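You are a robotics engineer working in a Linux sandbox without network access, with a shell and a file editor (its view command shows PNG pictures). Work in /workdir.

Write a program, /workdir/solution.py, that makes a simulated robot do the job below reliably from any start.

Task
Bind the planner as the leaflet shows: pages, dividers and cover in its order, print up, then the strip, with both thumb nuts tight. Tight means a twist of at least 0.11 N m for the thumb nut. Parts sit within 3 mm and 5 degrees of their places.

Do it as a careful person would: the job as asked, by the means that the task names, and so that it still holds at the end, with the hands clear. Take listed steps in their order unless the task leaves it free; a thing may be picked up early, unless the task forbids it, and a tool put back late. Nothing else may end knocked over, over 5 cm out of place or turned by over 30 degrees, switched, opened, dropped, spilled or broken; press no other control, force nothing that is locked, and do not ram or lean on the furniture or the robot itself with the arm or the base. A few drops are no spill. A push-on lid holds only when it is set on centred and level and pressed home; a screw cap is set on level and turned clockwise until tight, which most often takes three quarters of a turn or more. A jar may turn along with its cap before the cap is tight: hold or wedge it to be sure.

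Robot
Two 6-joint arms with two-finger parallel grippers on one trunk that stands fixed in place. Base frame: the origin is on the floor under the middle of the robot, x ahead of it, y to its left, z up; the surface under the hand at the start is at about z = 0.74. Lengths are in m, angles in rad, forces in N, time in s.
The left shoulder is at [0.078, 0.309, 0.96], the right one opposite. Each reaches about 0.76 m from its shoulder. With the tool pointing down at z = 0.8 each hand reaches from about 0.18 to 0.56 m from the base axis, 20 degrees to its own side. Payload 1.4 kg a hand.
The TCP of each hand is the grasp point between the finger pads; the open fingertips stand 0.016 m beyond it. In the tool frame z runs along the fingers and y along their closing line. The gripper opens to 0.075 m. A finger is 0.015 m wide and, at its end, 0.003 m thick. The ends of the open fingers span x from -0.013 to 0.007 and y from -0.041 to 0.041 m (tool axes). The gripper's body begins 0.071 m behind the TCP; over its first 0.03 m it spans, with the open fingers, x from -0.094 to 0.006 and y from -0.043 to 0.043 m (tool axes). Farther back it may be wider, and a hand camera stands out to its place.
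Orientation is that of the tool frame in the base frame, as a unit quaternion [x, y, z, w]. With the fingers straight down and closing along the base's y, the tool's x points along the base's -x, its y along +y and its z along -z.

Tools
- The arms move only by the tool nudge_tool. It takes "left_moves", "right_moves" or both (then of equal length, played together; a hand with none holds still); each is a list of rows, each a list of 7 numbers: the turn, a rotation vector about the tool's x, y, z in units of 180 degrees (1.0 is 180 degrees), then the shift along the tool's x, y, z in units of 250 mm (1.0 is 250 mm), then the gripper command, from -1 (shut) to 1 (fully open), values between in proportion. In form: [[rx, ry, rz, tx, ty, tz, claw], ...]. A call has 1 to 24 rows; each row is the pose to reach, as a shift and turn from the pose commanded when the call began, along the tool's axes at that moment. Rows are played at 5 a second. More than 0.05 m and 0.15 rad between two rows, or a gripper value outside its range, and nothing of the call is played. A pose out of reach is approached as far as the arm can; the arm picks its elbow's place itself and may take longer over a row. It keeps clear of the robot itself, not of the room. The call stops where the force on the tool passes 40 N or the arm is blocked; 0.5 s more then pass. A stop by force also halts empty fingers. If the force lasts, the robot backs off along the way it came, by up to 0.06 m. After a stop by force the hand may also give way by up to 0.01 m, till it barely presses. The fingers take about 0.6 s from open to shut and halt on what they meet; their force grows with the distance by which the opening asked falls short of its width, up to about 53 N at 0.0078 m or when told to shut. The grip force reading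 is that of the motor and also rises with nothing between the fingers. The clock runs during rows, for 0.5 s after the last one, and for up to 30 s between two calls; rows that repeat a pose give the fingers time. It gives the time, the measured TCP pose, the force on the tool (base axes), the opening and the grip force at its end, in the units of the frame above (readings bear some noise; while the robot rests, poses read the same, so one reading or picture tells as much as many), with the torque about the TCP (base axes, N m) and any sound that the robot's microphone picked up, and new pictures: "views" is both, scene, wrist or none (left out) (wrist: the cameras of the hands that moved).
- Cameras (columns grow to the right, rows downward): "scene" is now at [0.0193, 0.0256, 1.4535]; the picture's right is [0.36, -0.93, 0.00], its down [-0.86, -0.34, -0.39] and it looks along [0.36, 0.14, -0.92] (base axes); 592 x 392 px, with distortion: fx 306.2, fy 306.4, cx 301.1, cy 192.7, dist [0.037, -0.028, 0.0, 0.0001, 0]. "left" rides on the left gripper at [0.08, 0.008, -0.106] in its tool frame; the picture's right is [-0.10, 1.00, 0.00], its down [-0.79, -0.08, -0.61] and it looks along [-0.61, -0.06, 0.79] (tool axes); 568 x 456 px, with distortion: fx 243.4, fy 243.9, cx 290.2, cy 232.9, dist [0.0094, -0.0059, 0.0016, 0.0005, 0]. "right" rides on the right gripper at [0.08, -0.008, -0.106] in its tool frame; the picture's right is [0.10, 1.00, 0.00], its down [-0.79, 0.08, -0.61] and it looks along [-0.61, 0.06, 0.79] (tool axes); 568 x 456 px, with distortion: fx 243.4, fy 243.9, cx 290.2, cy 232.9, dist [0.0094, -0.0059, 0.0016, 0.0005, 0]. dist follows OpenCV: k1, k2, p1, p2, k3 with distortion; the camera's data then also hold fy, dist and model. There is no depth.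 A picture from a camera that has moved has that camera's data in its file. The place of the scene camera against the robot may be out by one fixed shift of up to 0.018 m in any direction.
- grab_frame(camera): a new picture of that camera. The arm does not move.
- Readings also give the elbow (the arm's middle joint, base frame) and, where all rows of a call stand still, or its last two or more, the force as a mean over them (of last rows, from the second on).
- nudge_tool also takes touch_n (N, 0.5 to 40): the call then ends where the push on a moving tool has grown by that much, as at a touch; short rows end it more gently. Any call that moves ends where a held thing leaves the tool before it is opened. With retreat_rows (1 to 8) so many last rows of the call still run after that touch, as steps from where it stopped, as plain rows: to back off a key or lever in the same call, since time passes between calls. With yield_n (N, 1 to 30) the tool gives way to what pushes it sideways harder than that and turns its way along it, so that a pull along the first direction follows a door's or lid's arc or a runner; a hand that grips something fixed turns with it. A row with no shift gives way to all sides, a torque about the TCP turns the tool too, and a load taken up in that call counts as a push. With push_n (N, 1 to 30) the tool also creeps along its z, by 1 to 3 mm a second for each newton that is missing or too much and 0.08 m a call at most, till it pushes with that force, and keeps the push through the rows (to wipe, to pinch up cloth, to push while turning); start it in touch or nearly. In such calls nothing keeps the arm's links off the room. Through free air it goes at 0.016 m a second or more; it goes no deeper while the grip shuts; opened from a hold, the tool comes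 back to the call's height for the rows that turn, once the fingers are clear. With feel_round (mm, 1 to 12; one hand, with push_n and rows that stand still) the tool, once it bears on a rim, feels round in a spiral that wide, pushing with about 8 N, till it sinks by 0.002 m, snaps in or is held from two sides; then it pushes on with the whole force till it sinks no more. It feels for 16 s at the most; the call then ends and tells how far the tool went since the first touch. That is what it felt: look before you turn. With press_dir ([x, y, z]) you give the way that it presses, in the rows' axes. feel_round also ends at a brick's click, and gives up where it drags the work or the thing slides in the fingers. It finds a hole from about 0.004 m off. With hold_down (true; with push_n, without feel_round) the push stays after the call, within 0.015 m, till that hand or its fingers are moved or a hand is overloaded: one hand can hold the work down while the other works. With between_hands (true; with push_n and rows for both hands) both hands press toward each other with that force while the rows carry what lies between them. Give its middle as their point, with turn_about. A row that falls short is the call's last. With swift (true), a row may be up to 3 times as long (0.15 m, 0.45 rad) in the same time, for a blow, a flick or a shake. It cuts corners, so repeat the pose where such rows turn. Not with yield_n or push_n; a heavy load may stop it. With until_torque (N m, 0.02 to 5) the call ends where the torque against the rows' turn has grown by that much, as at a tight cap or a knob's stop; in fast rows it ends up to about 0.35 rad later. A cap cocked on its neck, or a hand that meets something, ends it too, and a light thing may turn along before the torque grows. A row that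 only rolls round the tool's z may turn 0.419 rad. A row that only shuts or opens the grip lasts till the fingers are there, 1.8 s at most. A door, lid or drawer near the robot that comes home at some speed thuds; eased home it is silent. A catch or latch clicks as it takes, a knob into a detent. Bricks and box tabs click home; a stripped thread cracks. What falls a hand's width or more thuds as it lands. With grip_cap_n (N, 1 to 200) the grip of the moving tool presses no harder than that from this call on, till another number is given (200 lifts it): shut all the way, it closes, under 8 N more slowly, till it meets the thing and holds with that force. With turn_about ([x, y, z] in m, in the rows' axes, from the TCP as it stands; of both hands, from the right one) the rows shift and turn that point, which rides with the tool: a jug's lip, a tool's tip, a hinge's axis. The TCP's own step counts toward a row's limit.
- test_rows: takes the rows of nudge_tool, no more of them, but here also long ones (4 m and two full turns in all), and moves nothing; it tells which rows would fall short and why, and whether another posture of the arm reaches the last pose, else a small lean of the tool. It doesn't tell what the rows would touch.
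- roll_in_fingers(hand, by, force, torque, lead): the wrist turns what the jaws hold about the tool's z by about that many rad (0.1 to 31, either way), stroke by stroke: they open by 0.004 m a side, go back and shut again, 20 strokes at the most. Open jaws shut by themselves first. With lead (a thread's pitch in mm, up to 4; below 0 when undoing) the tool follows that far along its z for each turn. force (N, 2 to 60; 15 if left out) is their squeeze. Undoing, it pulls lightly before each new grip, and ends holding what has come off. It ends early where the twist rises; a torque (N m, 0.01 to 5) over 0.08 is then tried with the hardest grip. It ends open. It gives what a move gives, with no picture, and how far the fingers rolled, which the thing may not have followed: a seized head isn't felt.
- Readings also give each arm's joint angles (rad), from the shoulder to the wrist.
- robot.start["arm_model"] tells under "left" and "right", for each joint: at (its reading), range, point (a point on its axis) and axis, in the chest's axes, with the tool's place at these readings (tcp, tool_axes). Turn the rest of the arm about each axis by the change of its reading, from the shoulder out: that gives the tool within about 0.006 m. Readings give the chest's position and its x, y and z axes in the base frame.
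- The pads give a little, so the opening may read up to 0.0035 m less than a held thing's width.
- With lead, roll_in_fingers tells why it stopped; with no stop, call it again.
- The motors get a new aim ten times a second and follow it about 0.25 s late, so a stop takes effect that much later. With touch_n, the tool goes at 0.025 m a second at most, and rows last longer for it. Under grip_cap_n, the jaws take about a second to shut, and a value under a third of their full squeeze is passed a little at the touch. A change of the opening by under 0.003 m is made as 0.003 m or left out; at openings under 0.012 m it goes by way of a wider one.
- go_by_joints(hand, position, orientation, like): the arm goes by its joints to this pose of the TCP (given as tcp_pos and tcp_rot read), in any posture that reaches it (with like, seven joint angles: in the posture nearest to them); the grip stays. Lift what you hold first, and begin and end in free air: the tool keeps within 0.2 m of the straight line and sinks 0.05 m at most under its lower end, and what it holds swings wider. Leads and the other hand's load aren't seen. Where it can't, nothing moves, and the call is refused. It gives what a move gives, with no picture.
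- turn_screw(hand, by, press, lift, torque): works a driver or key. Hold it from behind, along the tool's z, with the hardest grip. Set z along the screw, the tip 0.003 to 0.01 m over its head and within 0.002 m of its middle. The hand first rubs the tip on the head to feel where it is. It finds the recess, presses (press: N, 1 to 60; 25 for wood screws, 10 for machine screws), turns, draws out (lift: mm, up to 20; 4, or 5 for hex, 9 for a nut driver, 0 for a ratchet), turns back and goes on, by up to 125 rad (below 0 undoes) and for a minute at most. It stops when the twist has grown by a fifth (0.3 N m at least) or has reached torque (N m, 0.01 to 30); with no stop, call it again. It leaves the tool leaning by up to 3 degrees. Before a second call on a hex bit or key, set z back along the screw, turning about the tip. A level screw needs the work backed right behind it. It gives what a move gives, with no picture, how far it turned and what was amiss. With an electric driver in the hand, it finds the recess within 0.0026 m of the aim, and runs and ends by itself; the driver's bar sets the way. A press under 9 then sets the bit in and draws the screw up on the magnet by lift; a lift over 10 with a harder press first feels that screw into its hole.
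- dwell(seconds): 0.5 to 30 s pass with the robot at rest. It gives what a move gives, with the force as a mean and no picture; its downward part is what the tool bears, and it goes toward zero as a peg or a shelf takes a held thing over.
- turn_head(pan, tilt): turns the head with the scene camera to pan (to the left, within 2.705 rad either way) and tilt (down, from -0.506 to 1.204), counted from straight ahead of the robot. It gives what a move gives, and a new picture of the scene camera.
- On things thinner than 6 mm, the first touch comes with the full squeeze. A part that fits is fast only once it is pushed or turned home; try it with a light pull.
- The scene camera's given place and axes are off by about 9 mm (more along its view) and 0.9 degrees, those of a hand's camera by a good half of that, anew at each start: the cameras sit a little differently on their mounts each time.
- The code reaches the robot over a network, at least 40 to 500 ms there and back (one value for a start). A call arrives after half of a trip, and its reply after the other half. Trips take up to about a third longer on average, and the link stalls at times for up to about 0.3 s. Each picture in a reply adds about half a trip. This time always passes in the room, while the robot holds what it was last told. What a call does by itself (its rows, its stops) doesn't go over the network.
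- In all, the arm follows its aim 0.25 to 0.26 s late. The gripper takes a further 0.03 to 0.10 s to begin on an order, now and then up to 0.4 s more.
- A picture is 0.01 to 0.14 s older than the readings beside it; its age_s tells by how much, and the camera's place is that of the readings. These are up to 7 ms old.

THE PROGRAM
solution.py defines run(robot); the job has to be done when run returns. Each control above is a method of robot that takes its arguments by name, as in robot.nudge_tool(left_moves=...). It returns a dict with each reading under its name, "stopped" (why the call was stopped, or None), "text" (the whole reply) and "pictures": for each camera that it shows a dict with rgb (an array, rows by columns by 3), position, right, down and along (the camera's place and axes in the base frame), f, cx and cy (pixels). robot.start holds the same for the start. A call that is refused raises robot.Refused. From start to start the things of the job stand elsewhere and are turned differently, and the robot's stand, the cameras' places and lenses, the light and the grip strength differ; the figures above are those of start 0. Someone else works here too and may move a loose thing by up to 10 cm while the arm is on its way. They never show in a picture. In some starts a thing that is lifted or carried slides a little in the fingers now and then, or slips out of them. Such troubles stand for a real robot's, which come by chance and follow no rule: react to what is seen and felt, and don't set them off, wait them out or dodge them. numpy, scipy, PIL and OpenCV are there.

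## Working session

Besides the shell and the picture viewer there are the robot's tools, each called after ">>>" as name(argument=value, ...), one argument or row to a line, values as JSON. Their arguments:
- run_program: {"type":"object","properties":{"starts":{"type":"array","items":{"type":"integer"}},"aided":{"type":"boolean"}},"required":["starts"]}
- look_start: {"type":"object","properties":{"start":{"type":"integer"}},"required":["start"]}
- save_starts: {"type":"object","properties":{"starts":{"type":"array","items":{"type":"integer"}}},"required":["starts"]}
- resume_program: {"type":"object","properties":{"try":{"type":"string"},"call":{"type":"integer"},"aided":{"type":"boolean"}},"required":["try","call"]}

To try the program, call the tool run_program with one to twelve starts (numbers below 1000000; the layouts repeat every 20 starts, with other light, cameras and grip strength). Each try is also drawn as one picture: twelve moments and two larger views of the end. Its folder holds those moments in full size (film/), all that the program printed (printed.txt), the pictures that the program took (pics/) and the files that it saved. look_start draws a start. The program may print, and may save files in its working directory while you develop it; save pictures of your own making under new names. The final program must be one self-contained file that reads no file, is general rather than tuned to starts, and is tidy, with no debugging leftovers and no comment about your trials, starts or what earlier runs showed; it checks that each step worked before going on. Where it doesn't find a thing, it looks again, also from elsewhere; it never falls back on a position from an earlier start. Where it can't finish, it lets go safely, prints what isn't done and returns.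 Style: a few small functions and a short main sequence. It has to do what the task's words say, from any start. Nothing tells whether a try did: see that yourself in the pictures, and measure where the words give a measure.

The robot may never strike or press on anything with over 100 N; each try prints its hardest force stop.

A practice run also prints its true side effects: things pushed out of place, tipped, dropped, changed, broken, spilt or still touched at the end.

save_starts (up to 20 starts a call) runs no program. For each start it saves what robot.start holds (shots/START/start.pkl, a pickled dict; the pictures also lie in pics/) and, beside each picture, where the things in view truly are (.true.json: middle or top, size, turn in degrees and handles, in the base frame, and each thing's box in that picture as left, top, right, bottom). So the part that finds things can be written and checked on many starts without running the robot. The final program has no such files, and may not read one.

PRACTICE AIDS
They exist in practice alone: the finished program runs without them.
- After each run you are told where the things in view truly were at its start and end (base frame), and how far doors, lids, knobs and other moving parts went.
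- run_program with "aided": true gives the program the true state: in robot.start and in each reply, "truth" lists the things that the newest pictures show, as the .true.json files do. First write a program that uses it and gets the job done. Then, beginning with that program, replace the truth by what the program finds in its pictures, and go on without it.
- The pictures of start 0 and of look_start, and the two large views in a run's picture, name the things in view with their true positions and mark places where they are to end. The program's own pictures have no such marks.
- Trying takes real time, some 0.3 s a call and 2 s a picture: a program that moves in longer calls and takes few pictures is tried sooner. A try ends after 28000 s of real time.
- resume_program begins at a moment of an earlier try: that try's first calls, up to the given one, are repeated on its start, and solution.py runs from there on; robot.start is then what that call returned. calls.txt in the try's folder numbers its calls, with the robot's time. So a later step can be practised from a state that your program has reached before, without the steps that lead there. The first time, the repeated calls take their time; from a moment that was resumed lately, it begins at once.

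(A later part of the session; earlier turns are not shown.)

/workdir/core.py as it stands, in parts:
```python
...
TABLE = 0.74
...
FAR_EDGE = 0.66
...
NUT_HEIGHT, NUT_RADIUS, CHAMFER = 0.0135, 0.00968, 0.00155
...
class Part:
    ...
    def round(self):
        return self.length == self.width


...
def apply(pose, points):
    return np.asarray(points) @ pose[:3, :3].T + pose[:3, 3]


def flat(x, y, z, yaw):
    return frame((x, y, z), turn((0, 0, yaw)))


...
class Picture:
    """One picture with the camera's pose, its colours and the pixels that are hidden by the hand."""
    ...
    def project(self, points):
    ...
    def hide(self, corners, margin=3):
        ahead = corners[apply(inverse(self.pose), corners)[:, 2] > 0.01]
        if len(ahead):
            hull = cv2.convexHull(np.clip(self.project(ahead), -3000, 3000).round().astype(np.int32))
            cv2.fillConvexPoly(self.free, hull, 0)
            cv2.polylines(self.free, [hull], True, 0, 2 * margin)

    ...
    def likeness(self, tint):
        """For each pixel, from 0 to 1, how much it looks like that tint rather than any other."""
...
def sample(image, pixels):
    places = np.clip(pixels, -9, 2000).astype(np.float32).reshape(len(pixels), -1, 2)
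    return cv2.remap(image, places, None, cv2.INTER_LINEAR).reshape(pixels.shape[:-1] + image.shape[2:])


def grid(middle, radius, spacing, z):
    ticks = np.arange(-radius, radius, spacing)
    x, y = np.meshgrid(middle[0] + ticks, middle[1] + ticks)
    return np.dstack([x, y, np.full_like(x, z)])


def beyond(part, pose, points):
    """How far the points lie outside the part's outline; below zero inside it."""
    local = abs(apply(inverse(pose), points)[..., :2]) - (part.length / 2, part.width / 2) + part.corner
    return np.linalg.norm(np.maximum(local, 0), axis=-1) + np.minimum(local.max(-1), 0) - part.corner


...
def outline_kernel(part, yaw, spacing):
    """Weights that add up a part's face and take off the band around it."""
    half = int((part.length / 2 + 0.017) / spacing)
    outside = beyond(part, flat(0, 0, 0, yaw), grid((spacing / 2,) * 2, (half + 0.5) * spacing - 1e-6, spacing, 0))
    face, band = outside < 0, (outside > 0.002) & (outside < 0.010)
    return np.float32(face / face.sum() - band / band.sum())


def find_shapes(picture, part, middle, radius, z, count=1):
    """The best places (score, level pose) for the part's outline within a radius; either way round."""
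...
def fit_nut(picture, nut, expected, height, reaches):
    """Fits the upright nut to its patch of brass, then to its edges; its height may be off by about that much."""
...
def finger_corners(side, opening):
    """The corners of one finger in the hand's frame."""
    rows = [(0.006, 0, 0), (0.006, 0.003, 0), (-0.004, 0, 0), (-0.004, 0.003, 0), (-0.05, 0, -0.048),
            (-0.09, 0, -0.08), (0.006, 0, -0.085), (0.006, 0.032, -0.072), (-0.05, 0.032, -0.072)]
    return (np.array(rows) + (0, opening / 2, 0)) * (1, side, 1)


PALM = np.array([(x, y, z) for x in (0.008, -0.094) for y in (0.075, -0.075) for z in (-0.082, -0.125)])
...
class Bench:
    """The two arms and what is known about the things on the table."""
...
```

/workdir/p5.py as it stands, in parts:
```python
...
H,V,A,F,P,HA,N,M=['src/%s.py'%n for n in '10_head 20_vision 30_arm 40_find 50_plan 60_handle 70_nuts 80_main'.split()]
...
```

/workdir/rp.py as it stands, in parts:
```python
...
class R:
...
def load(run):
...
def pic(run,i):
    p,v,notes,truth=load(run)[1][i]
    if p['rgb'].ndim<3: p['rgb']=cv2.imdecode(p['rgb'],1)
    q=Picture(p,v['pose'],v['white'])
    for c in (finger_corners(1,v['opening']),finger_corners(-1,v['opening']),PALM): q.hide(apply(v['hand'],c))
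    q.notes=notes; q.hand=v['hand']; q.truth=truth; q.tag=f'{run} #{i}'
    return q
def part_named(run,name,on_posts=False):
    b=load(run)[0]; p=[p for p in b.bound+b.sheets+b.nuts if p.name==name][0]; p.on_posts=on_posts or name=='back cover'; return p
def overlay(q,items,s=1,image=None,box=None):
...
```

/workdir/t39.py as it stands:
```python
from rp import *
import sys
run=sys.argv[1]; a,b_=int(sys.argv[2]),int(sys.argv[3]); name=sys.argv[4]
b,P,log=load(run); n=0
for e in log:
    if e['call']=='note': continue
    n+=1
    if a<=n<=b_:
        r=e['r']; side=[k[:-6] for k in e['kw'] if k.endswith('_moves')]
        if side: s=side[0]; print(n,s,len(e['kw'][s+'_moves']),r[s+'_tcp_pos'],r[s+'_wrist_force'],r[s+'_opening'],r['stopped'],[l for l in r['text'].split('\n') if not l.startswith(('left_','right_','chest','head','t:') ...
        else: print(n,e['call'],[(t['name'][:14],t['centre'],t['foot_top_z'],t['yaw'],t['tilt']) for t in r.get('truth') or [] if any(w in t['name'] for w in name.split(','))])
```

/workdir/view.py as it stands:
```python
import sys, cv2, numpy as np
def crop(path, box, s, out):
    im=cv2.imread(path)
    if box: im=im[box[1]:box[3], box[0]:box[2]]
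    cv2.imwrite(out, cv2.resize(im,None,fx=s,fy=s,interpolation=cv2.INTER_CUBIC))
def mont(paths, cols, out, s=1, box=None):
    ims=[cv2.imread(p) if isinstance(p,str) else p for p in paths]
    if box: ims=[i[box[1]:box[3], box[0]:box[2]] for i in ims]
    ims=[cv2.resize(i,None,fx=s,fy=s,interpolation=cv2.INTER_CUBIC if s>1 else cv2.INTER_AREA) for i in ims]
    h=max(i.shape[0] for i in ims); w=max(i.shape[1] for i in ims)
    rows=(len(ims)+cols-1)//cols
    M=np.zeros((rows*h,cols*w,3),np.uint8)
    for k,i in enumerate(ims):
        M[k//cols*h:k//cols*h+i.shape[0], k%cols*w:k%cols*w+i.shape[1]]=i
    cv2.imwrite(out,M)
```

```bash
cd /workdir; cat t41.py; cat > t52.py <<'EOF'
# inspect debug for nuts: python3 t52.py RUN:i ...
from rp import *
import sys
ims=[]
NUT=Part("thumb nut", "brass", NUT_HEIGHT, 0.02, 0.02, NUT_RADIUS, 0.0)
for a in sys.argv[1:]:
  run,idx=a.split(':')
  for i in idx.split(','):
    q=pic(run,int(i)); n=[f['kw'] for f in q.notes if f['tag']=='inspect'][0]; h=n['hint']
    z=h[2,3] if h[2,3]>.78 else .7555
    F=find_shapes(q,NUT,h[:2,3],.12,z,2)
    R_=[(round(s,2),p[:2,3].round(3),round(float(fit_nut(q,NUT,p,.003,(6,3))[1]),2)) for s,p in F]
    print(q.tag,h[:3,3],R_,[t['centre'] for t in q.truth if 'nut' in t['name']],q.white)
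    u=q.project(h[:3,3]).round(); bx=(max(0,u[0]-70),max(0,u[1]-60),u[0]+70,u[1]+60)
    ims+=[overlay(q,[],3,box=bx),overlay(q,[],3,image=q.likeness('brass'),box=bx)]
mont(ims,4,'v/b.png',1)
EOF
python3 tr.py 038_start34 inspect hints trouble| tail -8 | cut -c1-150;  python3 tr.py 038_start28 inspect hints trouble| tail -14 | cut -c1-150
```

```text
from rp import *
import sys
run,i,name=sys.argv[1],int(sys.argv[2]),sys.argv[3]
q=pic(run,i); n=[f for f in q.notes if f['tag']=='inspect'][0]['kw']; p=part_named(run,name)
items=[]
for score,pose in find_shapes(q,p,n['hint'][:2,3],.12,.754,2):
    ps,share=fit_part(q,p,pose,spreads(0.01, 0.008, 0.03, 0.05), reaches=(10, 5, 3))
    print(score,share,pose[:3,3],ps[:3,3],[hole_marks(q,p,x) for x in (ps,ps@HALF_TURN)]); items+=[(p,pose),(p,ps)]
mont([overlay(q,items),overlay(q,[],image=q.likeness(p.tint)),overlay(q,[],image=q.free)],3,'v/b.png',1)
print(q.white, face_colours(q,p,n['hint']).mean(0))
868#272 inspect thumb nut left hint=(410 255 16.3 0d) found=
870#273 inspect thumb nut left hint=(360 96 16.7 -0d) found=
872#274 inspect thumb nut left hint=(434 188 16.4 -0d) found=
889#282 hints thumb nut found=0.41 0.35 0.37 0.41
892#283 inspect thumb nut left hint=(430 236 16.3 0d) found=
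894#284 inspect thumb nut left hint=(351 90 16.5 0d) found=
896#285 inspect thumb nut left hint=(439 184 16.5 -0d) found=
898#286 inspect thumb nut left hint=(353 136 16.8 -0d) found=
793#282 trouble could not make out the thumb nut
797#283 inspect thumb nut left hint=(422 148 15.6 0d) found=
814#291 hints thumb nut found=0.43
817#292 inspect thumb nut left hint=(414 158 15.2 -0d) found=
834#300 hints thumb nut found=0.36 0.36
837#301 inspect thumb nut left hint=(414 164 15.6 -0d) found=(417 149 15.0 0d)
852#306 inspect thumb nut left hint=(409 141 13.5 0d) found=(404 141 14.2 -0d)
893#320 inspect thumb nut right hint=(534 -28 15.9 -0d) found=
911#328 hints thumb nut found=0.42
914#329 inspect thumb nut left hint=(370 315 16.7 -0d) found=
931#337 hints thumb nut found=0.39
934#338 inspect thumb nut left hint=(354 317 15.8 0d) found=
951#346 hints thumb nut found=0.34 0.40
954#347 inspect thumb nut left hint=(359 240 15.9 0d) found=
```

```bash
cd /workdir; python3 tr.py 038_start34 inspect hints trouble| grep -n "thumb" | sed -n '1,14p' | cut -c1-150; rm -f v/b.png; python3 t52.py 038_start23:195,205 038_start20:180,189 038_start28:283,292
```

```text
10:66#29 hints thumb nut found=0.54 0.49 0.63 0.65
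11:84#37 hints thumb nut found=0.54 0.32 0.45 0.65
12:87#38 inspect thumb nut left hint=(525 41 16.0 0d) found=(526 42 15.0 0d)
25:425#158 inspect thumb nut left hint=(526 41 15.5 0d) found=(526 42 15.9 -0d)
26:439#162 inspect thumb nut left hint=(414 127 13.5 0d) found=(414 126 15.2 -0d)
27:481#176 inspect thumb nut left hint=(526 42 15.0 0d) found=(572 45 16.5 -0d)
28:483#177 inspect thumb nut left hint=(572 45 16.5 -0d) found=(574 44 18.3 0d)
29:504#184 inspect thumb nut left hint=(414 127 13.5 0d) found=(415 125 14.5 -0d)
31:543#198 inspect thumb nut left hint=(322 138 57.8 65d) found=(367 231 56.6 -0d) (322 138 58.7 -0d)
33:816#248 inspect thumb nut left hint=(408 196 57.8 52d) found=(344 116 55.8 -0d)
34:818#249 inspect thumb nut left hint=(344 116 55.8 -0d) found=(408 196 55.3 -0d) (342 114 55.7 0d)
35:820#250 inspect thumb nut left hint=(364 234 58.8 61d) found=
36:837#258 hints thumb nut found=0.45 0.41 0.36 0.40
37:840#259 inspect thumb nut left hint=(361 138 16.3 0d) found=
038_start23 #195 [ 0.591 -0.017  0.754] [(0.47, array([ 0.593, -0.014]), 1.0), (0.14, array([ 0.506, -0.074]), 0.0)] [[0.362, 0.084, 0.791], [0.593, -0.019, 0.747]] [238.397 229.273 229.492]
038_start23 #205 [ 0.595 -0.018  0.755] [(0.48, array([ 0.592, -0.016]), 1.0), (0.14, array([ 0.537, -0.123]), 0.0)] [[0.362, 0.084, 0.791], [0.593, -0.019, 0.747]] [238.397 229.273 229.492]
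038_start20 #180 [0.303 0.039 0.755] [(0.53, array([0.306, 0.022]), 0.89), (0.32, array([ 0.321, -0.046]), 0.0)] [[0.259, 0.142, 0.791], [0.308, 0.03, 0.747]] [210.953 201.336 189.938]
038_start20 #189 [0.303 0.039 0.755] [(0.54, array([0.308, 0.021]), 0.84), (0.31, array([ 0.323, -0.054]), 0.0)] [[0.259, 0.142, 0.791], [0.308, 0.03, 0.747]] [210.953 201.336 189.938]
038_start28 #283 [0.422 0.148 0.756] [(0.61, array([0.417, 0.148]), 0.5), (0.32, array([0.512, 0.168]), 0.0)] [[0.424, 0.15, 0.75], [0.411, 0.162, 0.747]] [173.573 165.502 163.712]
038_start28 #292 [0.414 0.158 0.755] [(0.56, array([0.419, 0.148]), 0.61), (0.32, array([0.509, 0.178]), 0.0)] [[0.424, 0.15, 0.75], [0.411, 0.162, 0.747]] [173.573 165.502 163.712]
```

View /workdir/v/b.png

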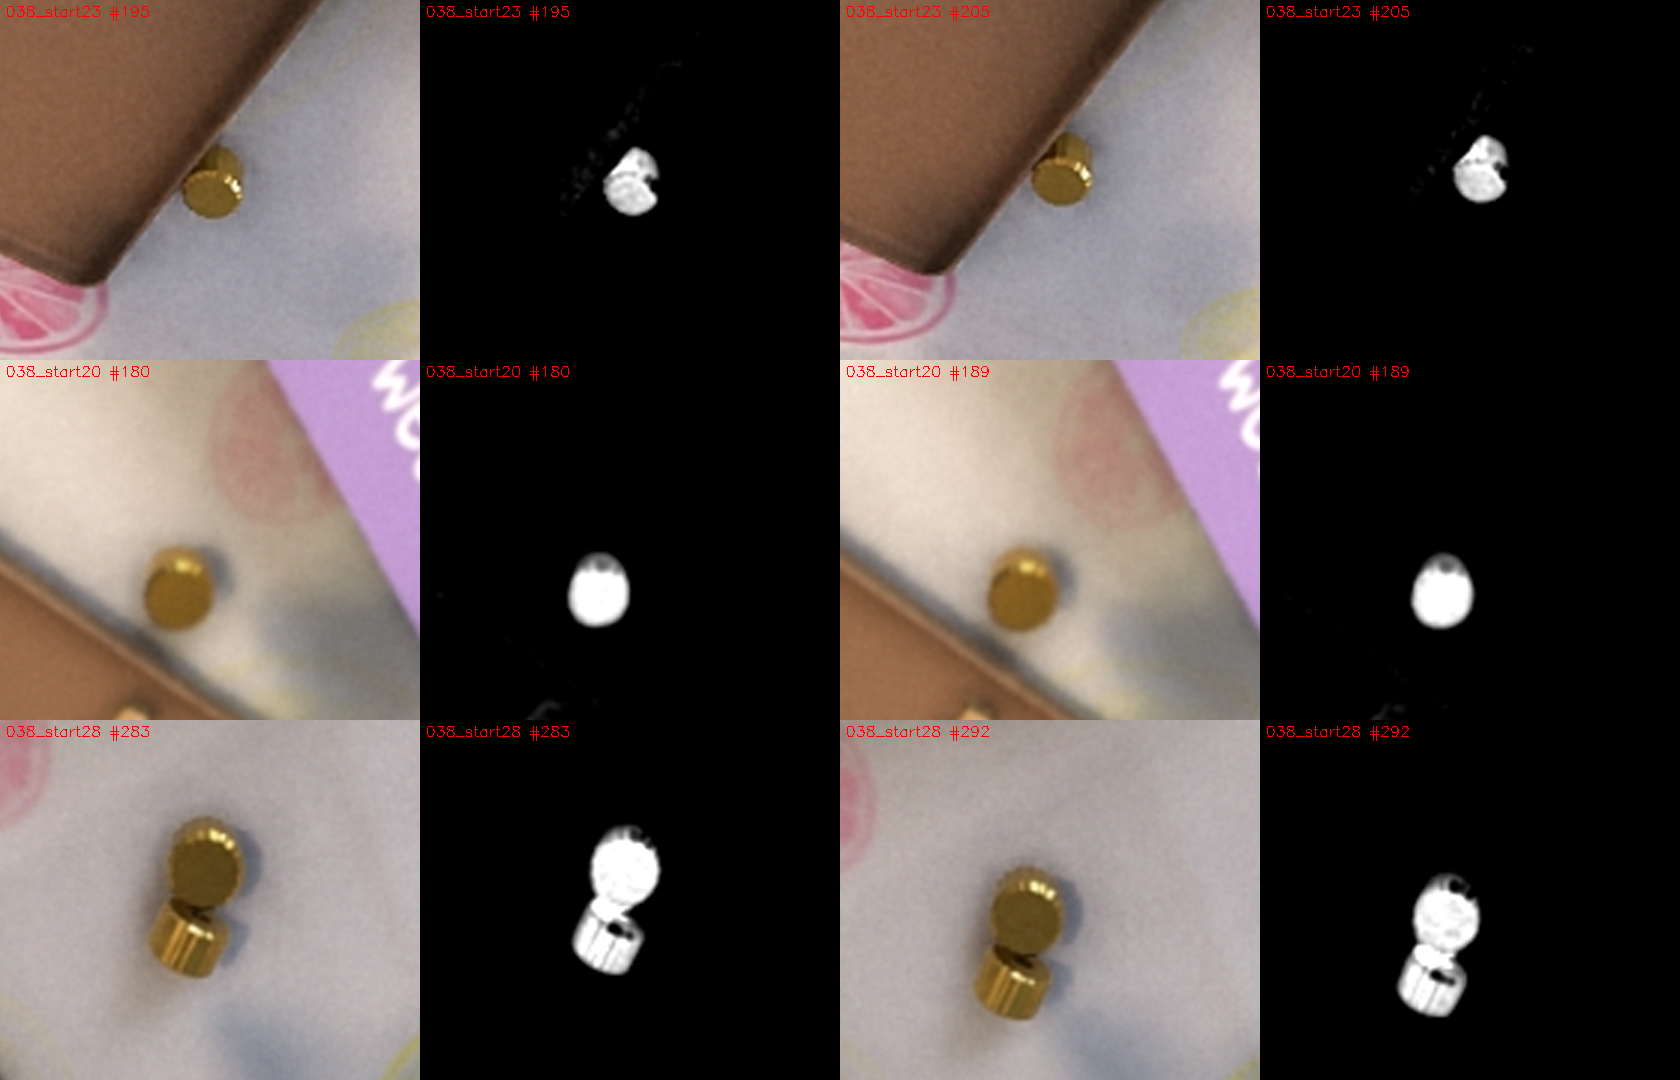

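```bash
cd /workdir; cat > t53.py <<'EOF'
from rp import *
NUT=Part("thumb nut", "brass", NUT_HEIGHT, 0.02, 0.02, NUT_RADIUS, 0.0)
np.set_printoptions(precision=1)
q=pic('038_start20',180)
pts=grid((.306,.022),.0175,.0025,.7555)
L=q.likeness('brass'); a=sample(L,q.project(pts)); b=sample(L,q.project(pts-(0,0,.8*.0135)))
print(np.round(a*9).astype(int)); print(np.round(np.minimum(a,b)*9).astype(int)); print(np.round(sample(q.free,q.project(pts))*9).astype(int)[::3]); print(q.pose[:3,3]*1e3,q.project(pts)[7,7])
print(np.sign(outline_kernel(NUT,0.,.0025)).astype(int)[5:16,5:16])
EOF
python3 t53.py; python3 tr.py 038_start28 700 860 | grep -v -e planner -e "sight strip" | cut -c1-150
```

```text
[[0 0 0 0 0 0 0 0 0 0 0 0 0 0 0]
 [0 0 0 0 0 0 0 0 0 0 0 0 0 0 0]
 [0 0 0 0 0 0 0 0 0 0 0 0 0 0 0]
 [0 0 0 0 0 0 0 0 0 0 0 0 0 0 0]
 [0 0 0 0 0 0 3 5 3 0 0 0 0 0 0]
 [0 0 0 0 0 6 9 9 9 5 0 0 0 0 0]
 [0 0 0 0 4 9 9 9 9 9 2 0 0 0 0]
 [0 0 0 0 8 9 9 9 9 9 5 0 0 0 0]
 [0 0 0 1 9 9 9 9 9 9 4 0 0 0 0]
 [0 0 0 1 5 9 9 9 9 8 0 0 0 0 0]
 [0 0 0 0 4 4 7 9 9 2 0 0 0 0 0]
 [0 0 0 0 1 4 5 4 0 0 0 0 0 0 0]
 [0 0 0 0 0 0 0 0 0 0 0 0 0 0 0]
 [0 0 0 0 0 0 0 0 0 0 0 0 0 0 0]
 [0 0 0 0 0 0 0 0 0 0 0 0 0 0 0]]
[[0 0 0 0 0 0 0 0 0 0 0 0 0 0 0]
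 [0 0 0 0 0 0 0 0 0 0 0 0 0 0 0]
 [0 0 0 0 0 0 0 0 0 0 0 0 0 0 0]
 [0 0 0 0 0 0 0 0 0 0 0 0 0 0 0]
 [0 0 0 0 0 0 3 5 3 0 0 0 0 0 0]
 [0 0 0 0 0 6 9 9 9 5 0 0 0 0 0]
 [0 0 0 0 0 9 9 9 9 9 2 0 0 0 0]
 [0 0 0 0 1 8 9 9 9 9 5 0 0 0 0]
 [0 0 0 0 1 5 7 9 9 9 4 0 0 0 0]
 [0 0 0 0 0 3 3 5 7 8 0 0 0 0 0]
 [0 0 0 0 0 0 3 3 2 0 0 0 0 0 0]
 [0 0 0 0 0 0 0 0 0 0 0 0 0 0 0]
 [0 0 0 0 0 0 0 0 0 0 0 0 0 0 0]
 [0 0 0 0 0 0 0 0 0 0 0 0 0 0 0]
 [0 0 0 0 0 0 0 0 0 0 0 0 0 0 0]]
[[9 9 9 9 9 9 9 9 9 9 9 9 9 9 9]
 [9 9 9 9 9 9 9 9 9 9 9 9 9 9 9]
 [9 9 9 9 9 9 9 9 9 9 9 9 9 9 9]
 [9 9 9 9 9 9 9 9 9 9 9 9 9 9 9]
 [9 9 9 9 9 9 9 9 9 9 9 9 9 9 9]]
[255.8  89.9 943. ] [288.8 151.4]
[[-1 -1 -1 -1 -1 -1 -1 -1 -1 -1 -1]
 [-1 -1 -1  0  0  1  0  0 -1 -1 -1]
 [-1 -1  0  1  1  1  1  1  0 -1 -1]
 [-1  0  1  1  1  1  1  1  1  0 -1]
 [-1  0  1  1  1  1  1  1  1  0 -1]
 [-1  1  1  1  1  1  1  1  1  0 -1]
 [-1  0  1  1  1  1  1  1  1  0 -1]
 [-1  0  1  1  1  1  1  1  1  0 -1]
 [-1 -1  0  1  1  1  1  1  0 -1 -1]
 [-1 -1 -1  0  0  0  0  0 -1 -1 -1]
 [-1 -1 -1 -1 -1 -1 -1 -1 -1 -1 -1]]
716#251 hints thumb nut found=0.48 0.34 0.45 0.57
718#252 inspect thumb nut right hint=(536 -30 15.8 0d) found=(537 -25 16.8 -0d)
720#253 sight thumb nut share=1 pose=(535 -26 17.4 -0d) was=(537 -25 16.8 -0d)
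722#254 sight thumb nut share=1 pose=(534 -26 17.7 -0d) was=(535 -26 17.4 -0d)
724#255 sight thumb nut share=0.805 pose=(534 -28 17.7 -0d) was=(534 -26 17.7 -0d)
724#255 grasp thumb nut miss=-1.3 0.6 -15.1 depth=0.0175
726#256 sight thumb nut share=0.766 pose=(534 -28 17.1 -0d) was=(534 -28 17.7 -0d)
726#256 grasp thumb nut miss=-1.4 0.1 -14.8 depth=0.0175
727#256 gripped thumb nut opening=0.0188
734#257 inspect thumb nut right hint=(409 141 13.5 0d) found=(411 162 16.1 -0d)
741#259 post strength=0.482 off=0.4 -0.2
743#260 sight thumb nut share=0.551 pose=(422 147 16.3 0d) was=(411 162 16.1 -0d)
745#261 sight thumb nut share=0.53 pose=(420 147 15.7 -0d) was=(422 147 16.3 -0d)
745#261 trouble could not make out the thumb nut
749#262 inspect thumb nut left hint=(422 147 16.3 -0d) found=
766#270 hints thumb nut found=0.42
769#271 inspect thumb nut left hint=(414 158 15.4 -0d) found=
786#279 hints thumb nut found=0.36
789#280 inspect thumb nut left hint=(413 163 15.5 -0d) found=(417 149 14.8 0d)
791#281 sight thumb nut share=0.605 pose=(422 148 15.6 0d) was=(417 149 14.8 0d)
793#282 sight thumb nut share=0.53 pose=(425 147 12.3 -0d) was=(422 148 15.6 0d)
793#282 trouble could not make out the thumb nut
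797#283 inspect thumb nut left hint=(422 148 15.6 0d) found=
814#291 hints thumb nut found=0.43
817#292 inspect thumb nut left hint=(414 158 15.2 -0d) found=
834#300 hints thumb nut found=0.36 0.36
837#301 inspect thumb nut left hint=(414 164 15.6 -0d) found=(417 149 15.0 0d)
839#302 sight thumb nut share=0.638 pose=(416 148 12.9 0d) was=(417 149 15.0 0d)
841#303 sight thumb nut share=1 pose=(416 149 12.5 0d) was=(416 148 12.9 0d)
843#304 sight thumb nut share=1 pose=(416 150 10.9 0d) was=(416 149 12.5 0d)
843#304 grasp thumb nut miss=-1.5 -1.9 -14.7 depth=0.0175
845#305 sight thumb nut share=1 pose=(416 150 11.0 0d) was=(416 150 10.9 0d)
845#305 grasp thumb nut miss=-1.5 -1.8 -14.7 depth=0.0175
846#305 gripped thumb nut opening=0.0187
852#306 inspect thumb nut left hint=(409 141 13.5 0d) found=(404 141 14.2 -0d)
857#308 post strength=0.426 off=0.2 -0.2
859#309 sight thumb nut share=0.995 pose=(405 141 13.6 -0d) was=(404 141 14.2 -0d)
```

```bash
cd /workdir; python3 tr.py 038_start28 625 716 | grep -v -e planner -e "sight strip" -e "load strip" | cut -c1-150 | tail -22; python3 t39.py 038_start28 655 700 "nut" | cut -c1-210 | grep -v "^[0-9]* go_by" | head -40
```

```text
650#227 misses misses=-0.4 -1.9 1.4 -0.5 -2.9 5.2
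653#228 misses misses=0.7 -1.3 0.4 0.4 -1.2 7.5
656#229 misses misses=-0.2 -0.4 2.1 -0.7 0.7 12.4
658#230 misses misses=-0.6 -0.7 -1.1 -1.6 0.7 13.0
661#231 misses misses=-0.8 -1.5 17.8 -1.0 0.2 24.4
664#232 misses misses=0.9 -0.4 -1.2 0.8 -5.0 -1.7
667#233 misses misses=-0.6 0.5 -1.0 -0.6 0.9 -0.5
670#234 misses misses=0.4 0.4 1.3 0.4 0.6 1.0
672#235 misses misses=-0.3 -0.8 -8.2 -0.3 -0.9 -8.5
674#236 misses misses=-0.3 -1.1 -14.3 -0.3 -1.1 -13.5
677#237 seat strip share=0.93 miss=0.3 -1.1 -1.3 -3.9 -5.2 -5.6
677#237 state 
681#238 inspect thumb nut right hint=(474 -16 15.6 -0d) found=(475 -11 16.9 -0d) (536 -24 17.1 -0d)
685#239 sight thumb nut share=1 pose=(477 -24 18.6 0d) was=(475 -11 16.9 -0d)
687#240 sight thumb nut share=1 pose=(477 -25 18.0 0d) was=(477 -24 18.6 -0d)
689#241 sight thumb nut share=1 pose=(477 -24 17.3 0d) was=(477 -25 18.0 -0d)
689#241 grasp thumb nut miss=1.8 -2.1 -15.1 depth=0.0175
691#242 sight thumb nut share=1 pose=(477 -24 17.5 -0d) was=(477 -24 17.3 -0d)
691#242 grasp thumb nut miss=2.0 -2.1 -15.4 depth=0.0175
692#242 gripped thumb nut opening=0.0189
699#243 inspect thumb nut left hint=(409 141 13.5 0d) found=
716#251 hints thumb nut found=0.48 0.34 0.45 0.57
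655 left 10 [0.3341, 0.2439, 0.8035] [0.2, 0.4, 2.1] 0.0173 None ["left joints allow a turn about the tool's z of: [0.524, -3.665]"]
656 grab_frame [('thumb nut', [0.53, -0.024, 0.751], [0.744, 0.757], 24.0, 0), ('thumb nut', [0.47, -0.011, 0.751], [0.744, 0.757], 73.0, 0)]
657 left 10 [0.3345, 0.244, 0.801] [-1.9, -0.1, 11.1] 0.0173 None ["left joints allow a turn about the tool's z of: [0.524, -3.665]"]
658 grab_frame [('thumb nut', [0.53, -0.024, 0.751], [0.744, 0.757], 24.0, 0), ('thumb nut', [0.47, -0.011, 0.751], [0.744, 0.757], 73.0, 0)]
659 left 8 [0.3353, 0.2447, 0.8191] [0.1, 0.7, -1.9] 0.0173 None ["left joints allow a turn about the tool's z of: [0.524, -3.665]"]
660 left 10 [0.3334, 0.2407, 0.8167] [-2.5, 0.7, -0.1] 0.0173 None ["left joints allow a turn about the tool's z of: [0.524, -3.665]"]
661 grab_frame [('thumb nut', [0.53, -0.024, 0.751], [0.744, 0.757], 24.0, 0), ('thumb nut', [0.47, -0.011, 0.751], [0.744, 0.757], 73.0, 0)]
662 left 6 [0.3338, 0.2367, 0.8144] [-0.3, 1.7, 2.6] 0.0174 None ["left joints allow a turn about the tool's z of: [0.698, -3.665]"]
663 left 10 [0.3352, 0.2398, 0.8026] [-1.3, -1.7, 8.1] 0.0174 None ["left joints allow a turn about the tool's z of: [0.524, -3.665]"]
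664 grab_frame [('thumb nut', [0.53, -0.024, 0.751], [0.744, 0.757], 24.0, 0), ('thumb nut', [0.47, -0.011, 0.751], [0.744, 0.757], 73.0, 0)]
665 left 6 [0.3368, 0.2353, 0.8224] [0.3, 1.2, -1.5] 0.0174 None ["left joints allow a turn about the tool's z of: [0.698, -3.491]"]
666 left 10 [0.3377, 0.2406, 0.8035] [-0.4, -0.9, 1.9] 0.0174 None ["left joints allow a turn about the tool's z of: [0.524, -3.665]"]
667 grab_frame [('thumb nut', [0.53, -0.024, 0.751], [0.744, 0.757], 24.0, 0), ('thumb nut', [0.47, -0.011, 0.751], [0.744, 0.757], 73.0, 0)]
668 left 6 [0.3363, 0.2355, 0.8239] [0.5, -0.3, -1.9] 0.0174 None ["left joints allow a turn about the tool's z of: [0.698, -3.491]"]
669 left 10 [0.3375, 0.2397, 0.8059] [-0.5, -0.4, 2.1] 0.0174 None ["left joints allow a turn about the tool's z of: [0.698, -3.665]"]
670 grab_frame [('thumb nut', [0.53, -0.024, 0.751], [0.744, 0.757], 24.0, 0), ('thumb nut', [0.47, -0.011, 0.751], [0.744, 0.757], 73.0, 0)]
671 left 10 [0.3368, 0.2407, 0.7968] [-0.6, -0.3, 1.3] 0.0174 None ["left joints allow a turn about the tool's z of: [0.524, -3.665]"]
672 grab_frame [('thumb nut', [0.53, -0.024, 0.751], [0.744, 0.757], 24.0, 0), ('thumb nut', [0.47, -0.011, 0.751], [0.744, 0.757], 73.0, 0)]
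673 left 9 [0.3366, 0.2409, 0.7913] [-0.1, -1.1, 2.6] 0.0174 None ["left joints allow a turn about the tool's z of: [0.524, -3.665]"]
674 grab_frame [('thumb nut', [0.53, -0.024, 0.751], [0.744, 0.757], 24.0, 0), ('thumb nut', [0.47, -0.011, 0.751], [0.744, 0.757], 73.0, 0)]
675 left 3 [0.3374, 0.2401, 0.7907] [0.1, -0.3, 1.0] 0.0304 None ["left joints allow a turn about the tool's z of: [0.524, -3.665]"]
676 left 12 [0.3381, 0.2404, 0.832] [-1.4, -2.1, -1.6] 0.0304 None ["left joints allow a turn about the tool's z of: [0.524, -3.665]"]
677 grab_frame [('thumb nut', [0.53, -0.024, 0.751], [0.744, 0.757], 24.0, 0), ('thumb nut', [0.47, -0.011, 0.751], [0.744, 0.757], 73.0, 0)]
678 left 24 [0.2805, 0.4763, 0.9645] [-1.1, 0.6, -1.1] 0.0304 None ["left joints allow a turn about the tool's z of: [2.094, -2.094]"]
679 left 5 [0.2749, 0.4819, 0.9707] [-0.5, -1.3, -2.2] 0.0304 None ["left joints allow a turn about the tool's z of: [2.094, -2.094]"]
680 right 24 [0.4723, -0.0037, 0.8604] [-5.1, -4.2, -0.7] 0.0748 None ["right joints allow a turn about the tool's z of: [1.92, -2.094]"]
681 grab_frame [('thumb nut', [0.53, -0.024, 0.751], [0.744, 0.757], 24.0, 0), ('thumb nut', [0.47, -0.011, 0.751], [0.744, 0.757], 73.0, 0)]
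682 right 24 [0.2641, -0.4705, 0.9708] [3.3, -2.1, 0.7] 0.0748 None ["right joints allow a turn about the tool's z of: [2.094, -2.269]"]
683 left 24 [0.4705, 0.0089, 0.8146] [-1.8, 1.9, 1.0] 0.0304 None ["left joints allow a turn about the tool's z of: [0.698, -0.175]"]
684 left 2 [0.4705, 0.0088, 0.8145] [-1.2, 1.1, 0.4] 0.0304 None ["left joints allow a turn about the tool's z of: [0.698, -0.175]"]
685 grab_frame [('thumb nut', [0.53, -0.024, 0.751], [0.744, 0.757], 24.0, 0), ('thumb nut', [0.47, -0.011, 0.751], [0.744, 0.757], 73.0, 0)]
686 left 10 [0.4758, -0.0029, 0.7842] [-4.3, 2.9, 1.0] 0.0304 None ["left joints allow a turn about the tool's z of: [0.698, -0.175]"]
687 grab_frame [('thumb nut', [0.53, -0.024, 0.751], [0.744, 0.757], 24.0, 0), ('thumb nut', [0.47, -0.011, 0.751], [0.744, 0.757], 73.0, 0)]
688 left 12 [0.4756, -0.0046, 0.7596] [1.0, 0.7, 4.0] 0.0304 None ["left joints allow a turn about the tool's z of: [0.698, -0.175]"]
689 grab_frame [('thumb nut', [0.53, -0.024, 0.751], [0.744, 0.757], 24.0, 0), ('thumb nut', [0.47, -0.011, 0.751], [0.744, 0.757], 73.0, 0)]
690 left 9 [0.4772, -0.0022, 0.7597] [1.2, -0.2, 4.3] 0.0304 None ["left joints allow a turn about the tool's z of: [0.698, -0.175]"]
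691 grab_frame [('thumb nut', [0.53, -0.024, 0.751], [0.744, 0.757], 24.0, 0), ('thumb nut', [0.47, -0.011, 0.751], [0.744, 0.757], 73.0, 0)]
692 left 3 [0.4758, -0.0024, 0.7594] [0.1, 0.6, 4.6] 0.0189 None ["left joints allow a turn about the tool's z of: [0.698, -0.175]"]
693 left 24 [0.4046, 0.1555, 0.83] [4.0, -1.3, -1.0] 0.0189 None ["left joints allow a turn about the tool's z of: [2.269, -1.92]"]
694 left 10 [0.4055, 0.1553, 0.7737] [1.5, 0.1, 1.2] 0.0189 None ["left joints allow a turn about the tool's z of: [2.269, -1.92]"]
```

```bash
cd /workdir; python3 t39.py 038_start28 692 742 "nut" | cut -c1-150 | grep -v "^[0-9]* go_by" | awk '/grab/ || ($1<=699) || ($1>=727 && $1<=734)' | cut -c1-170 | uniq -f2; rm -f v/b.png; python3 t52.py 038_start28:243,257
```

```text
692 left 3 [0.4758, -0.0024, 0.7594] [0.1, 0.6, 4.6] 0.0189 None ["left joints allow a turn about the tool's z of: [0.698, -0.175]"]
693 left 24 [0.4046, 0.1555, 0.83] [4.0, -1.3, -1.0] 0.0189 None ["left joints allow a turn about the tool's z of: [2.269, -1.92]"]
694 left 10 [0.4055, 0.1553, 0.7737] [1.5, 0.1, 1.2] 0.0189 None ["left joints allow a turn about the tool's z of: [2.269, -1.92]"]
695 left 12 [0.4059, 0.1576, 0.7612] [0.9, -0.1, 5.0] 0.0189 None ["left joints allow a turn about the tool's z of: [2.269, -1.92]"]
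696 left 3 [0.4059, 0.1572, 0.761] [-1.0, -0.4, 6.2] 0.0319 None ["left joints allow a turn about the tool's z of: [2.269, -1.92]"]
697 left 15 [0.4051, 0.1589, 0.8357] [0.1, -0.6, -1.1] 0.0319 None ["left joints allow a turn about the tool's z of: [2.269, -1.92]"]
698 left 12 [0.4105, 0.14, 0.8587] [3.4, -1.2, -0.2] 0.0319 None ["left joints allow a turn about the tool's z of: [2.094, -2.094]"]
699 grab_frame [('thumb nut', [0.532, -0.025, 0.751], [0.744, 0.757], 24.0, 0), ('thumb nut', [0.406, 0.153, 0.747], [0.74, 0.753], -15.0, 0)]
727 right 3 [0.5307, -0.0344, 0.7565] [0.5, -0.3, 6.1] 0.0188 None ["right joints allow a turn about the tool's z of: [2.793, -1.222]"]
728 right 24 [0.4012, 0.1384, 0.7714] [0.5, 0.6, 2.2] 0.0188 None ["right joints allow a turn about the tool's z of: [1.571, -2.618]"]
729 right 5 [0.4015, 0.1386, 0.7713] [-0.1, -0.2, 4.5] 0.0188 None ["right joints allow a turn about the tool's z of: [1.571, -2.618]"]
730 right 13 [0.4056, 0.1439, 0.7704] [-2.9, -2.0, 7.4] 0.0188 None ["right joints allow a turn about the tool's z of: [1.571, -2.618]"]
731 right 3 [0.4077, 0.1446, 0.7697] [-2.4, -5.2, 7.8] 0.0316 None ["right joints allow a turn about the tool's z of: [1.571, -2.618]"]
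732 right 14 [0.4088, 0.1458, 0.8272] [0.3, -0.8, -1.0] 0.0318 None ["right joints allow a turn about the tool's z of: [1.571, -2.618]"]
733 right 13 [0.3746, 0.103, 0.8874] [2.7, 3.8, 0.3] 0.0318 None ["right joints allow a turn about the tool's z of: [2.094, -2.094]"]
734 grab_frame [('thumb nut', [0.424, 0.15, 0.75], [0.74, 0.761], -145.0, 90), ('thumb nut', [0.411, 0.162, 0.747], [0.74, 0.753], -15.0, 0)]
038_start28 #243 [0.409 0.141 0.753] [(0.54, array([0.411, 0.141]), 0.8), (0.33, array([0.489, 0.118]), 0.0)] [[0.532, -0.025, 0.751], [0.406, 0.153, 0.747]] [173.573 165.502 163.712]
038_start28 #257 [0.409 0.141 0.753] [(0.55, array([0.411, 0.161]), 1.0), (0.31, array([0.294, 0.146]), 0.55)] [[0.424, 0.15, 0.75], [0.411, 0.162, 0.747]] [176.531 162.002 157.641]
```

```bash
cd /workdir; du -sh runs/038_start22 runs; df -h . | tail -1; free -g | head -2; cat > cache.py <<'EOF'
# python3 cache.py RUN... : stores cache/RUN.pkl = list of (run, i, picture dict, view, notes, truth, call number)
import sys,os,pickle,lg
os.makedirs('cache',exist_ok=True)
for run in sys.argv[1:]:
    st,log=lg.load(run,False); P=[]; n=0
    for i,e in enumerate(log):
        if e['call']=='note': continue
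        n+=1
        for c,p in (e['r'].get('pictures') or {}).items():
            notes=[]
            for f in log[i+1:]:
                if f['call']!='note': break
                notes.append(f)
            P.append((run,len(P),p,e.get('view'),notes,e['r'].get('truth'),n))
    pickle.dump(P,open(f'cache/{run}.pkl','wb'))
EOF
time python3 cache.py $(ls runs | grep -E '^03[78]'); du -sh cache; cat > cc.py <<'EOF'
from rp import *
import pickle,glob,sys
def runs(pat='*'):
    for f in sorted(glob.glob(f'cache/{pat}.pkl')): yield pickle.load(open(f,'rb'))
def mk(d):
    run,i,p,v,notes,truth,n=d
    p=dict(p,rgb=cv2.imdecode(p['rgb'],1))
    q=Picture(p,v['pose'],v['white'])
    for c in (finger_corners(1,v['opening']),finger_corners(-1,v['opening']),PALM): q.hide(apply(v['hand'],c))
    q.notes=notes; q.hand=v['hand']; q.truth=truth; q.tag=f'{run[1:3]}_{run[9:]} #{i}'; q.side=v['side']
    return q
def get(d,tag,name=None):
    return next((f['kw'] for f in d[4] if f['tag']==tag and (name is None or f['kw'].get('name')==name)),None)
NUT=Part("thumb nut", "brass", NUT_HEIGHT, 0.02, 0.02, NUT_RADIUS, 0.0)
STRIP=Part("strip", "wood", 0.005, width=0.018, hole_y=0.0,on_posts=True)
_b=None
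def part(name,on_posts=False):
    global _b
    if _b is None:
        rb=R(); rb.start=pickle.load(open('shots/0/start.pkl','rb')); _b=Bench(rb)
    p=[p for p in _b.bound+_b.sheets+_b.nuts if p.name==name][0]
    return replace(p,on_posts=on_posts or name=='back cover')
EOF
```

```text
258M	runs/038_start22
6.5G	runs
/dev/vda        252G  8.5G   73G  11% /
               total        used        free      shared  buff/cache   available
Mem:               3           0           3           0           0           3
2.0G	cache
real	0m16.402s
user	0m3.551s
sys	0m11.993s
```

```bash
cd /workdir; cat > t54.py <<'EOF'
from cc import *
import core
def kern(shrink,b0,b1):
    out=beyond(NUT,np.eye(4),grid((.00125,)*2,10.5*.0025-1e-6,.0025,0))
    face,band=out<-shrink,(out>b0)&(out<b1)
    return np.float32(face/face.sum()-band/band.sum())
K=[kern(0,.002,.01),kern(.002,.002,.01),kern(.003,.002,.008)]
rows=[]
for D in runs(sys.argv[1]):
    first=next(k for k,d in enumerate(D) if get(d,'hints'))
    for k,d in enumerate(D):
        ins=get(d,'inspect','thumb nut')
        if not (first-8<k<=first or ins and ins['hint'][2,3]<.77) or not d[3]: continue
        q=mk(d)
        if ins: mid,rad=ins['hint'][:2,3],.12
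        else:
            ray=q.pose[:3,:3]@(0,-.3,1); mid=(q.pose[:3,3]+ray*(TABLE-q.pose[2,3])/ray[2])[:2]; rad=.26
        B=[t for t in q.truth if 'back cover' in t['name'] or 'green page' in t['name'] and t['centre'][2]<.75]
        T=[t for t in q.truth if 'nut' in t['name']]
        pts=grid(mid,rad+.09,.0025,.7555); L=q.likeness('brass'); px=q.project(pts)
        ev=(np.minimum(sample(L,px),sample(L,q.project(pts-(0,0,.0108))))-.5)*sample(q.free,px)
        S=[cv2.filter2D(ev,-1,kk,borderType=cv2.BORDER_CONSTANT) for kk in K]
        best=S[1].copy(); best[(np.linalg.norm(pts[...,:2]-mid,axis=2)>rad)|(pts[...,0]>FAR_EDGE)]=-1
        for _ in range(4):
            at=np.unravel_index(best.argmax(),best.shape)
            if best[at]<.33: break
            pose,share=fit_nut(q,NUT,flat(*pts[at],0),.003,(6,3))
            dist=min([np.hypot(*(pose[:2,3]-t['centre'][:2])) for t in T if t['centre'][2]<.77]+[9])
            dp=min([np.hypot(*(pose[:2,3]-t['centre'][:2])) for t in B]+[9])
            rows.append((q.tag,bool(ins),dist,dp,*[s[at] for s in S],share,*pose[:2,3],np.linalg.norm(pose[:3,3]-q.pose[:3,3])))
            best[np.linalg.norm(pts-pts[at],axis=2)<.018]=-1
pickle.dump(rows,open(sys.argv[2],'wb'))
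EOF
(python3 t54.py '037*' o54a.pkl & python3 t54.py '038*' o54b.pkl; wait); cat > t55.py <<'EOF'
import pickle,numpy as np
np.set_printoptions(precision=2,suppress=True,linewidth=160)
R=pickle.load(open('o54a.pkl','rb'))+pickle.load(open('o54b.pkl','rb'))
A=np.array([r[1:] for r in R],float)
for ins in (0,1):
    real=(A[:,0]==ins)&(A[:,1]<.03); fake=(A[:,0]==ins)&(A[:,1]>=.03)
    print('inspect' if ins else 'survey',real.sum(),fake.sum())
    print(np.percentile(A[real][:,3:7],[0,2,10,50,90],axis=0)); 
    for m in (fake&(A[:,2]>.13),fake&(A[:,2]<=.13)): print(m.sum(),np.percentile(A[m][:,3:7],[50,90,98,100],axis=0).T.tolist() if 0 else np.percentile(A[m][:,3:7],[50,90,100],axis=0).ravel())
print('best fakes'); 
for k in np.argsort(-(A[:,4]*A[:,6])*(A[:,1]>=.03))[:12]: print(R[k][0],A[k])
print('worst real inspect')
for k in np.argsort((A[:,4]*A[:,6])+9*(A[:,1]>=.03)+9*(A[:,0]==0))[:10]: print(R[k][0],A[k])
EOF
python3 t55.py
```

```text
survey 161 357
[[0.27 0.35 0.39 0.82]
 [0.35 0.43 0.5  0.86]
 [0.42 0.51 0.59 0.91]
 [0.57 0.65 0.73 1.  ]
 [0.71 0.79 0.86 1.  ]]
355 [0.46 0.49 0.5  0.36 0.5  0.53 0.54 0.55 0.64 0.66 0.68 0.8 ]
2 [0.42 0.45 0.48 0.42 0.43 0.45 0.48 0.46 0.43 0.45 0.48 0.47]
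inspect 151 235
[[0.3  0.34 0.33 0.  ]
 [0.32 0.37 0.46 0.43]
 [0.49 0.6  0.69 0.69]
 [0.62 0.73 0.83 0.99]
 [0.76 0.85 0.93 1.  ]]
150 [0.31 0.34 0.35 0.   0.33 0.36 0.36 0.   0.52 0.55 0.57 0.53]
85 [0.32 0.35 0.35 0.   0.87 0.92 0.91 0.54 0.93 0.94 0.94 0.66]
best fakes
38_34 #284 [1.   9.   0.06 0.93 0.94 0.94 0.66 0.34 0.1  0.2 ]
38_34 #273 [1.   9.   0.03 0.89 0.91 0.91 0.59 0.36 0.12 0.2 ]
38_34 #285 [1.   9.   0.05 0.88 0.92 0.9  0.57 0.4  0.18 0.2 ]
38_34 #271 [1.   9.   0.04 0.87 0.92 0.92 0.53 0.36 0.11 0.2 ]
38_34 #262 [1.   9.   0.06 0.73 0.81 0.87 0.59 0.43 0.18 0.21]
38_34 #286 [1.   9.   0.06 0.77 0.8  0.79 0.56 0.35 0.09 0.22]
38_34 #272 [1.   9.   0.06 0.9  0.94 0.93 0.48 0.42 0.19 0.2 ]
38_34 #259 [1.   9.   0.08 0.79 0.82 0.84 0.54 0.43 0.2  0.23]
38_34 #260 [1.   9.   0.04 0.83 0.9  0.92 0.49 0.36 0.11 0.2 ]
37_21 #246 [1.   0.26 0.06 0.79 0.89 0.9  0.49 0.52 0.23 0.21]
38_23 #225 [1.   0.25 0.06 0.7  0.75 0.77 0.57 0.35 0.05 0.23]
38_34 #274 [1.   9.   0.08 0.9  0.93 0.92 0.45 0.42 0.21 0.2 ]
worst real inspect
38_33 #145 [1.   0.02 0.2  0.32 0.34 0.33 0.   0.49 0.2  0.25]
38_28 #347 [1.   0.03 0.1  0.31 0.35 0.36 0.   0.42 0.18 0.24]
37_39 #189 [ 1.    0.    0.07  0.3   0.37  0.48  0.52  0.39 -0.01  0.21]
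38_28 #283 [1.   0.02 0.14 0.3  0.36 0.46 0.63 0.43 0.13 0.21]
38_28 #262 [1.   0.02 0.14 0.32 0.37 0.5  0.66 0.43 0.13 0.21]
38_28 #301 [1.   0.01 0.14 0.33 0.43 0.57 0.66 0.43 0.14 0.21]
38_28 #306 [1.   0.01 0.14 0.39 0.48 0.58 0.62 0.44 0.15 0.21]
38_28 #280 [1.   0.02 0.14 0.33 0.42 0.56 0.71 0.44 0.14 0.21]
38_33 #145 [1.   0.   0.11 0.58 0.72 0.88 0.43 0.41 0.25 0.2 ]
38_33 #170 [1.   0.   0.11 0.6  0.74 0.9  0.42 0.41 0.25 0.2 ]
```

```bash
cd /workdir; cat >> t55.py <<'EOF'
print('far fakes')
for k in np.argsort(-(A[:,4]*A[:,6])*(A[:,1]>=.03)*(A[:,2]>.13))[:6]: print(R[k][0],A[k])
for k in np.argsort(-(A[:,4]*A[:,6])*(A[:,1]>=.03)*(A[:,2]>.13)*A[:,0])[:3]: print(R[k][0],A[k])
from cc import *
sel=[k for k in np.argsort(-(A[:,4]*A[:,6])*(A[:,1]>=.03)*(A[:,2]>.13))[:3]]+[k for k in np.argsort(-(A[:,4]*A[:,6])*(A[:,1]>=.03)*(A[:,2]>.13)*A[:,0])[:1]]+[k for k in range(len(A)) if A[k,0] and A[k,1]<.01 and A[k,6]<.8 and A[k,4]>.55][:8]
ims=[]
for k in sel:
    t,i=R[k][0].split(' #'); d=pickle.load(open(f'cache/0{t[:2]}_start{t[3:]}.pkl','rb'))[int(i)]; q=mk(d)
    p=flat(A[k,7],A[k,8],.7555,0); p,sh=fit_nut(q,NUT,p,.003,(6,3)); u=q.project(p[:3,3]).round(); bx=(max(0,u[0]-30),max(0,u[1]-30),u[0]+30,u[1]+30)
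    q.tag+=' %.2f'%A[k,6]; ims.append(overlay(q,[(NUT,p)],5,box=bx))
mont(ims,6,'v/b.png',1)
EOF
rm -f v/b.png; python3 t55.py | tail -10
```

```text
far fakes
38_28 #25 [0.   0.06 0.16 0.59 0.63 0.65 0.6  0.42 0.03 0.44]
37_34 #25 [0.   0.08 0.18 0.42 0.46 0.54 0.8  0.44 0.05 0.44]
37_24 #28 [0.   0.05 0.16 0.44 0.47 0.51 0.77 0.53 0.13 0.4 ]
37_26 #26 [ 0.    0.07  0.17  0.55  0.58  0.63  0.58  0.46 -0.01  0.47]
38_22 #28 [ 0.    0.1   0.17  0.62  0.65  0.66  0.51  0.42 -0.07  0.3 ]
37_20 #29 [ 0.    0.07  0.16  0.46  0.5   0.55  0.65  0.35 -0.03  0.32]
38_23 #38 [ 1.    0.09  0.14  0.46  0.49  0.53  0.53  0.51 -0.06  0.25]
38_34 #38 [1.   0.06 0.2  0.44 0.49 0.55 0.43 0.46 0.02 0.21]
38_24 #38 [1.   0.06 0.18 0.47 0.51 0.53 0.41 0.53 0.12 0.23]Traceback (most recent call last):
  File "/workdir/t55.py", line 21, in <module>
    t,i=R[k][0].split(' #'); d=pickle.load(open(f'cache/0{t[:2]}_start{t[3:]}.pkl','rb'))[int(i)]; q=mk(d)
        ~^^^
TypeError: type 'R' is not subscriptable
```

View /workdir/v/b.png

```text
The path /workdir/v/b.png does not exist. Please provide a valid path.
```

```bash
cd /workdir; sed -i 's/^from cc import \*/RR=R\nfrom cc import *\nR=RR/' t55.py; python3 t55.py | tail -1; ls v/b.png
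```

```text
38_24 #38 [1.   0.06 0.18 0.47 0.51 0.53 0.41 0.53 0.12 0.23]
v/b.png
```

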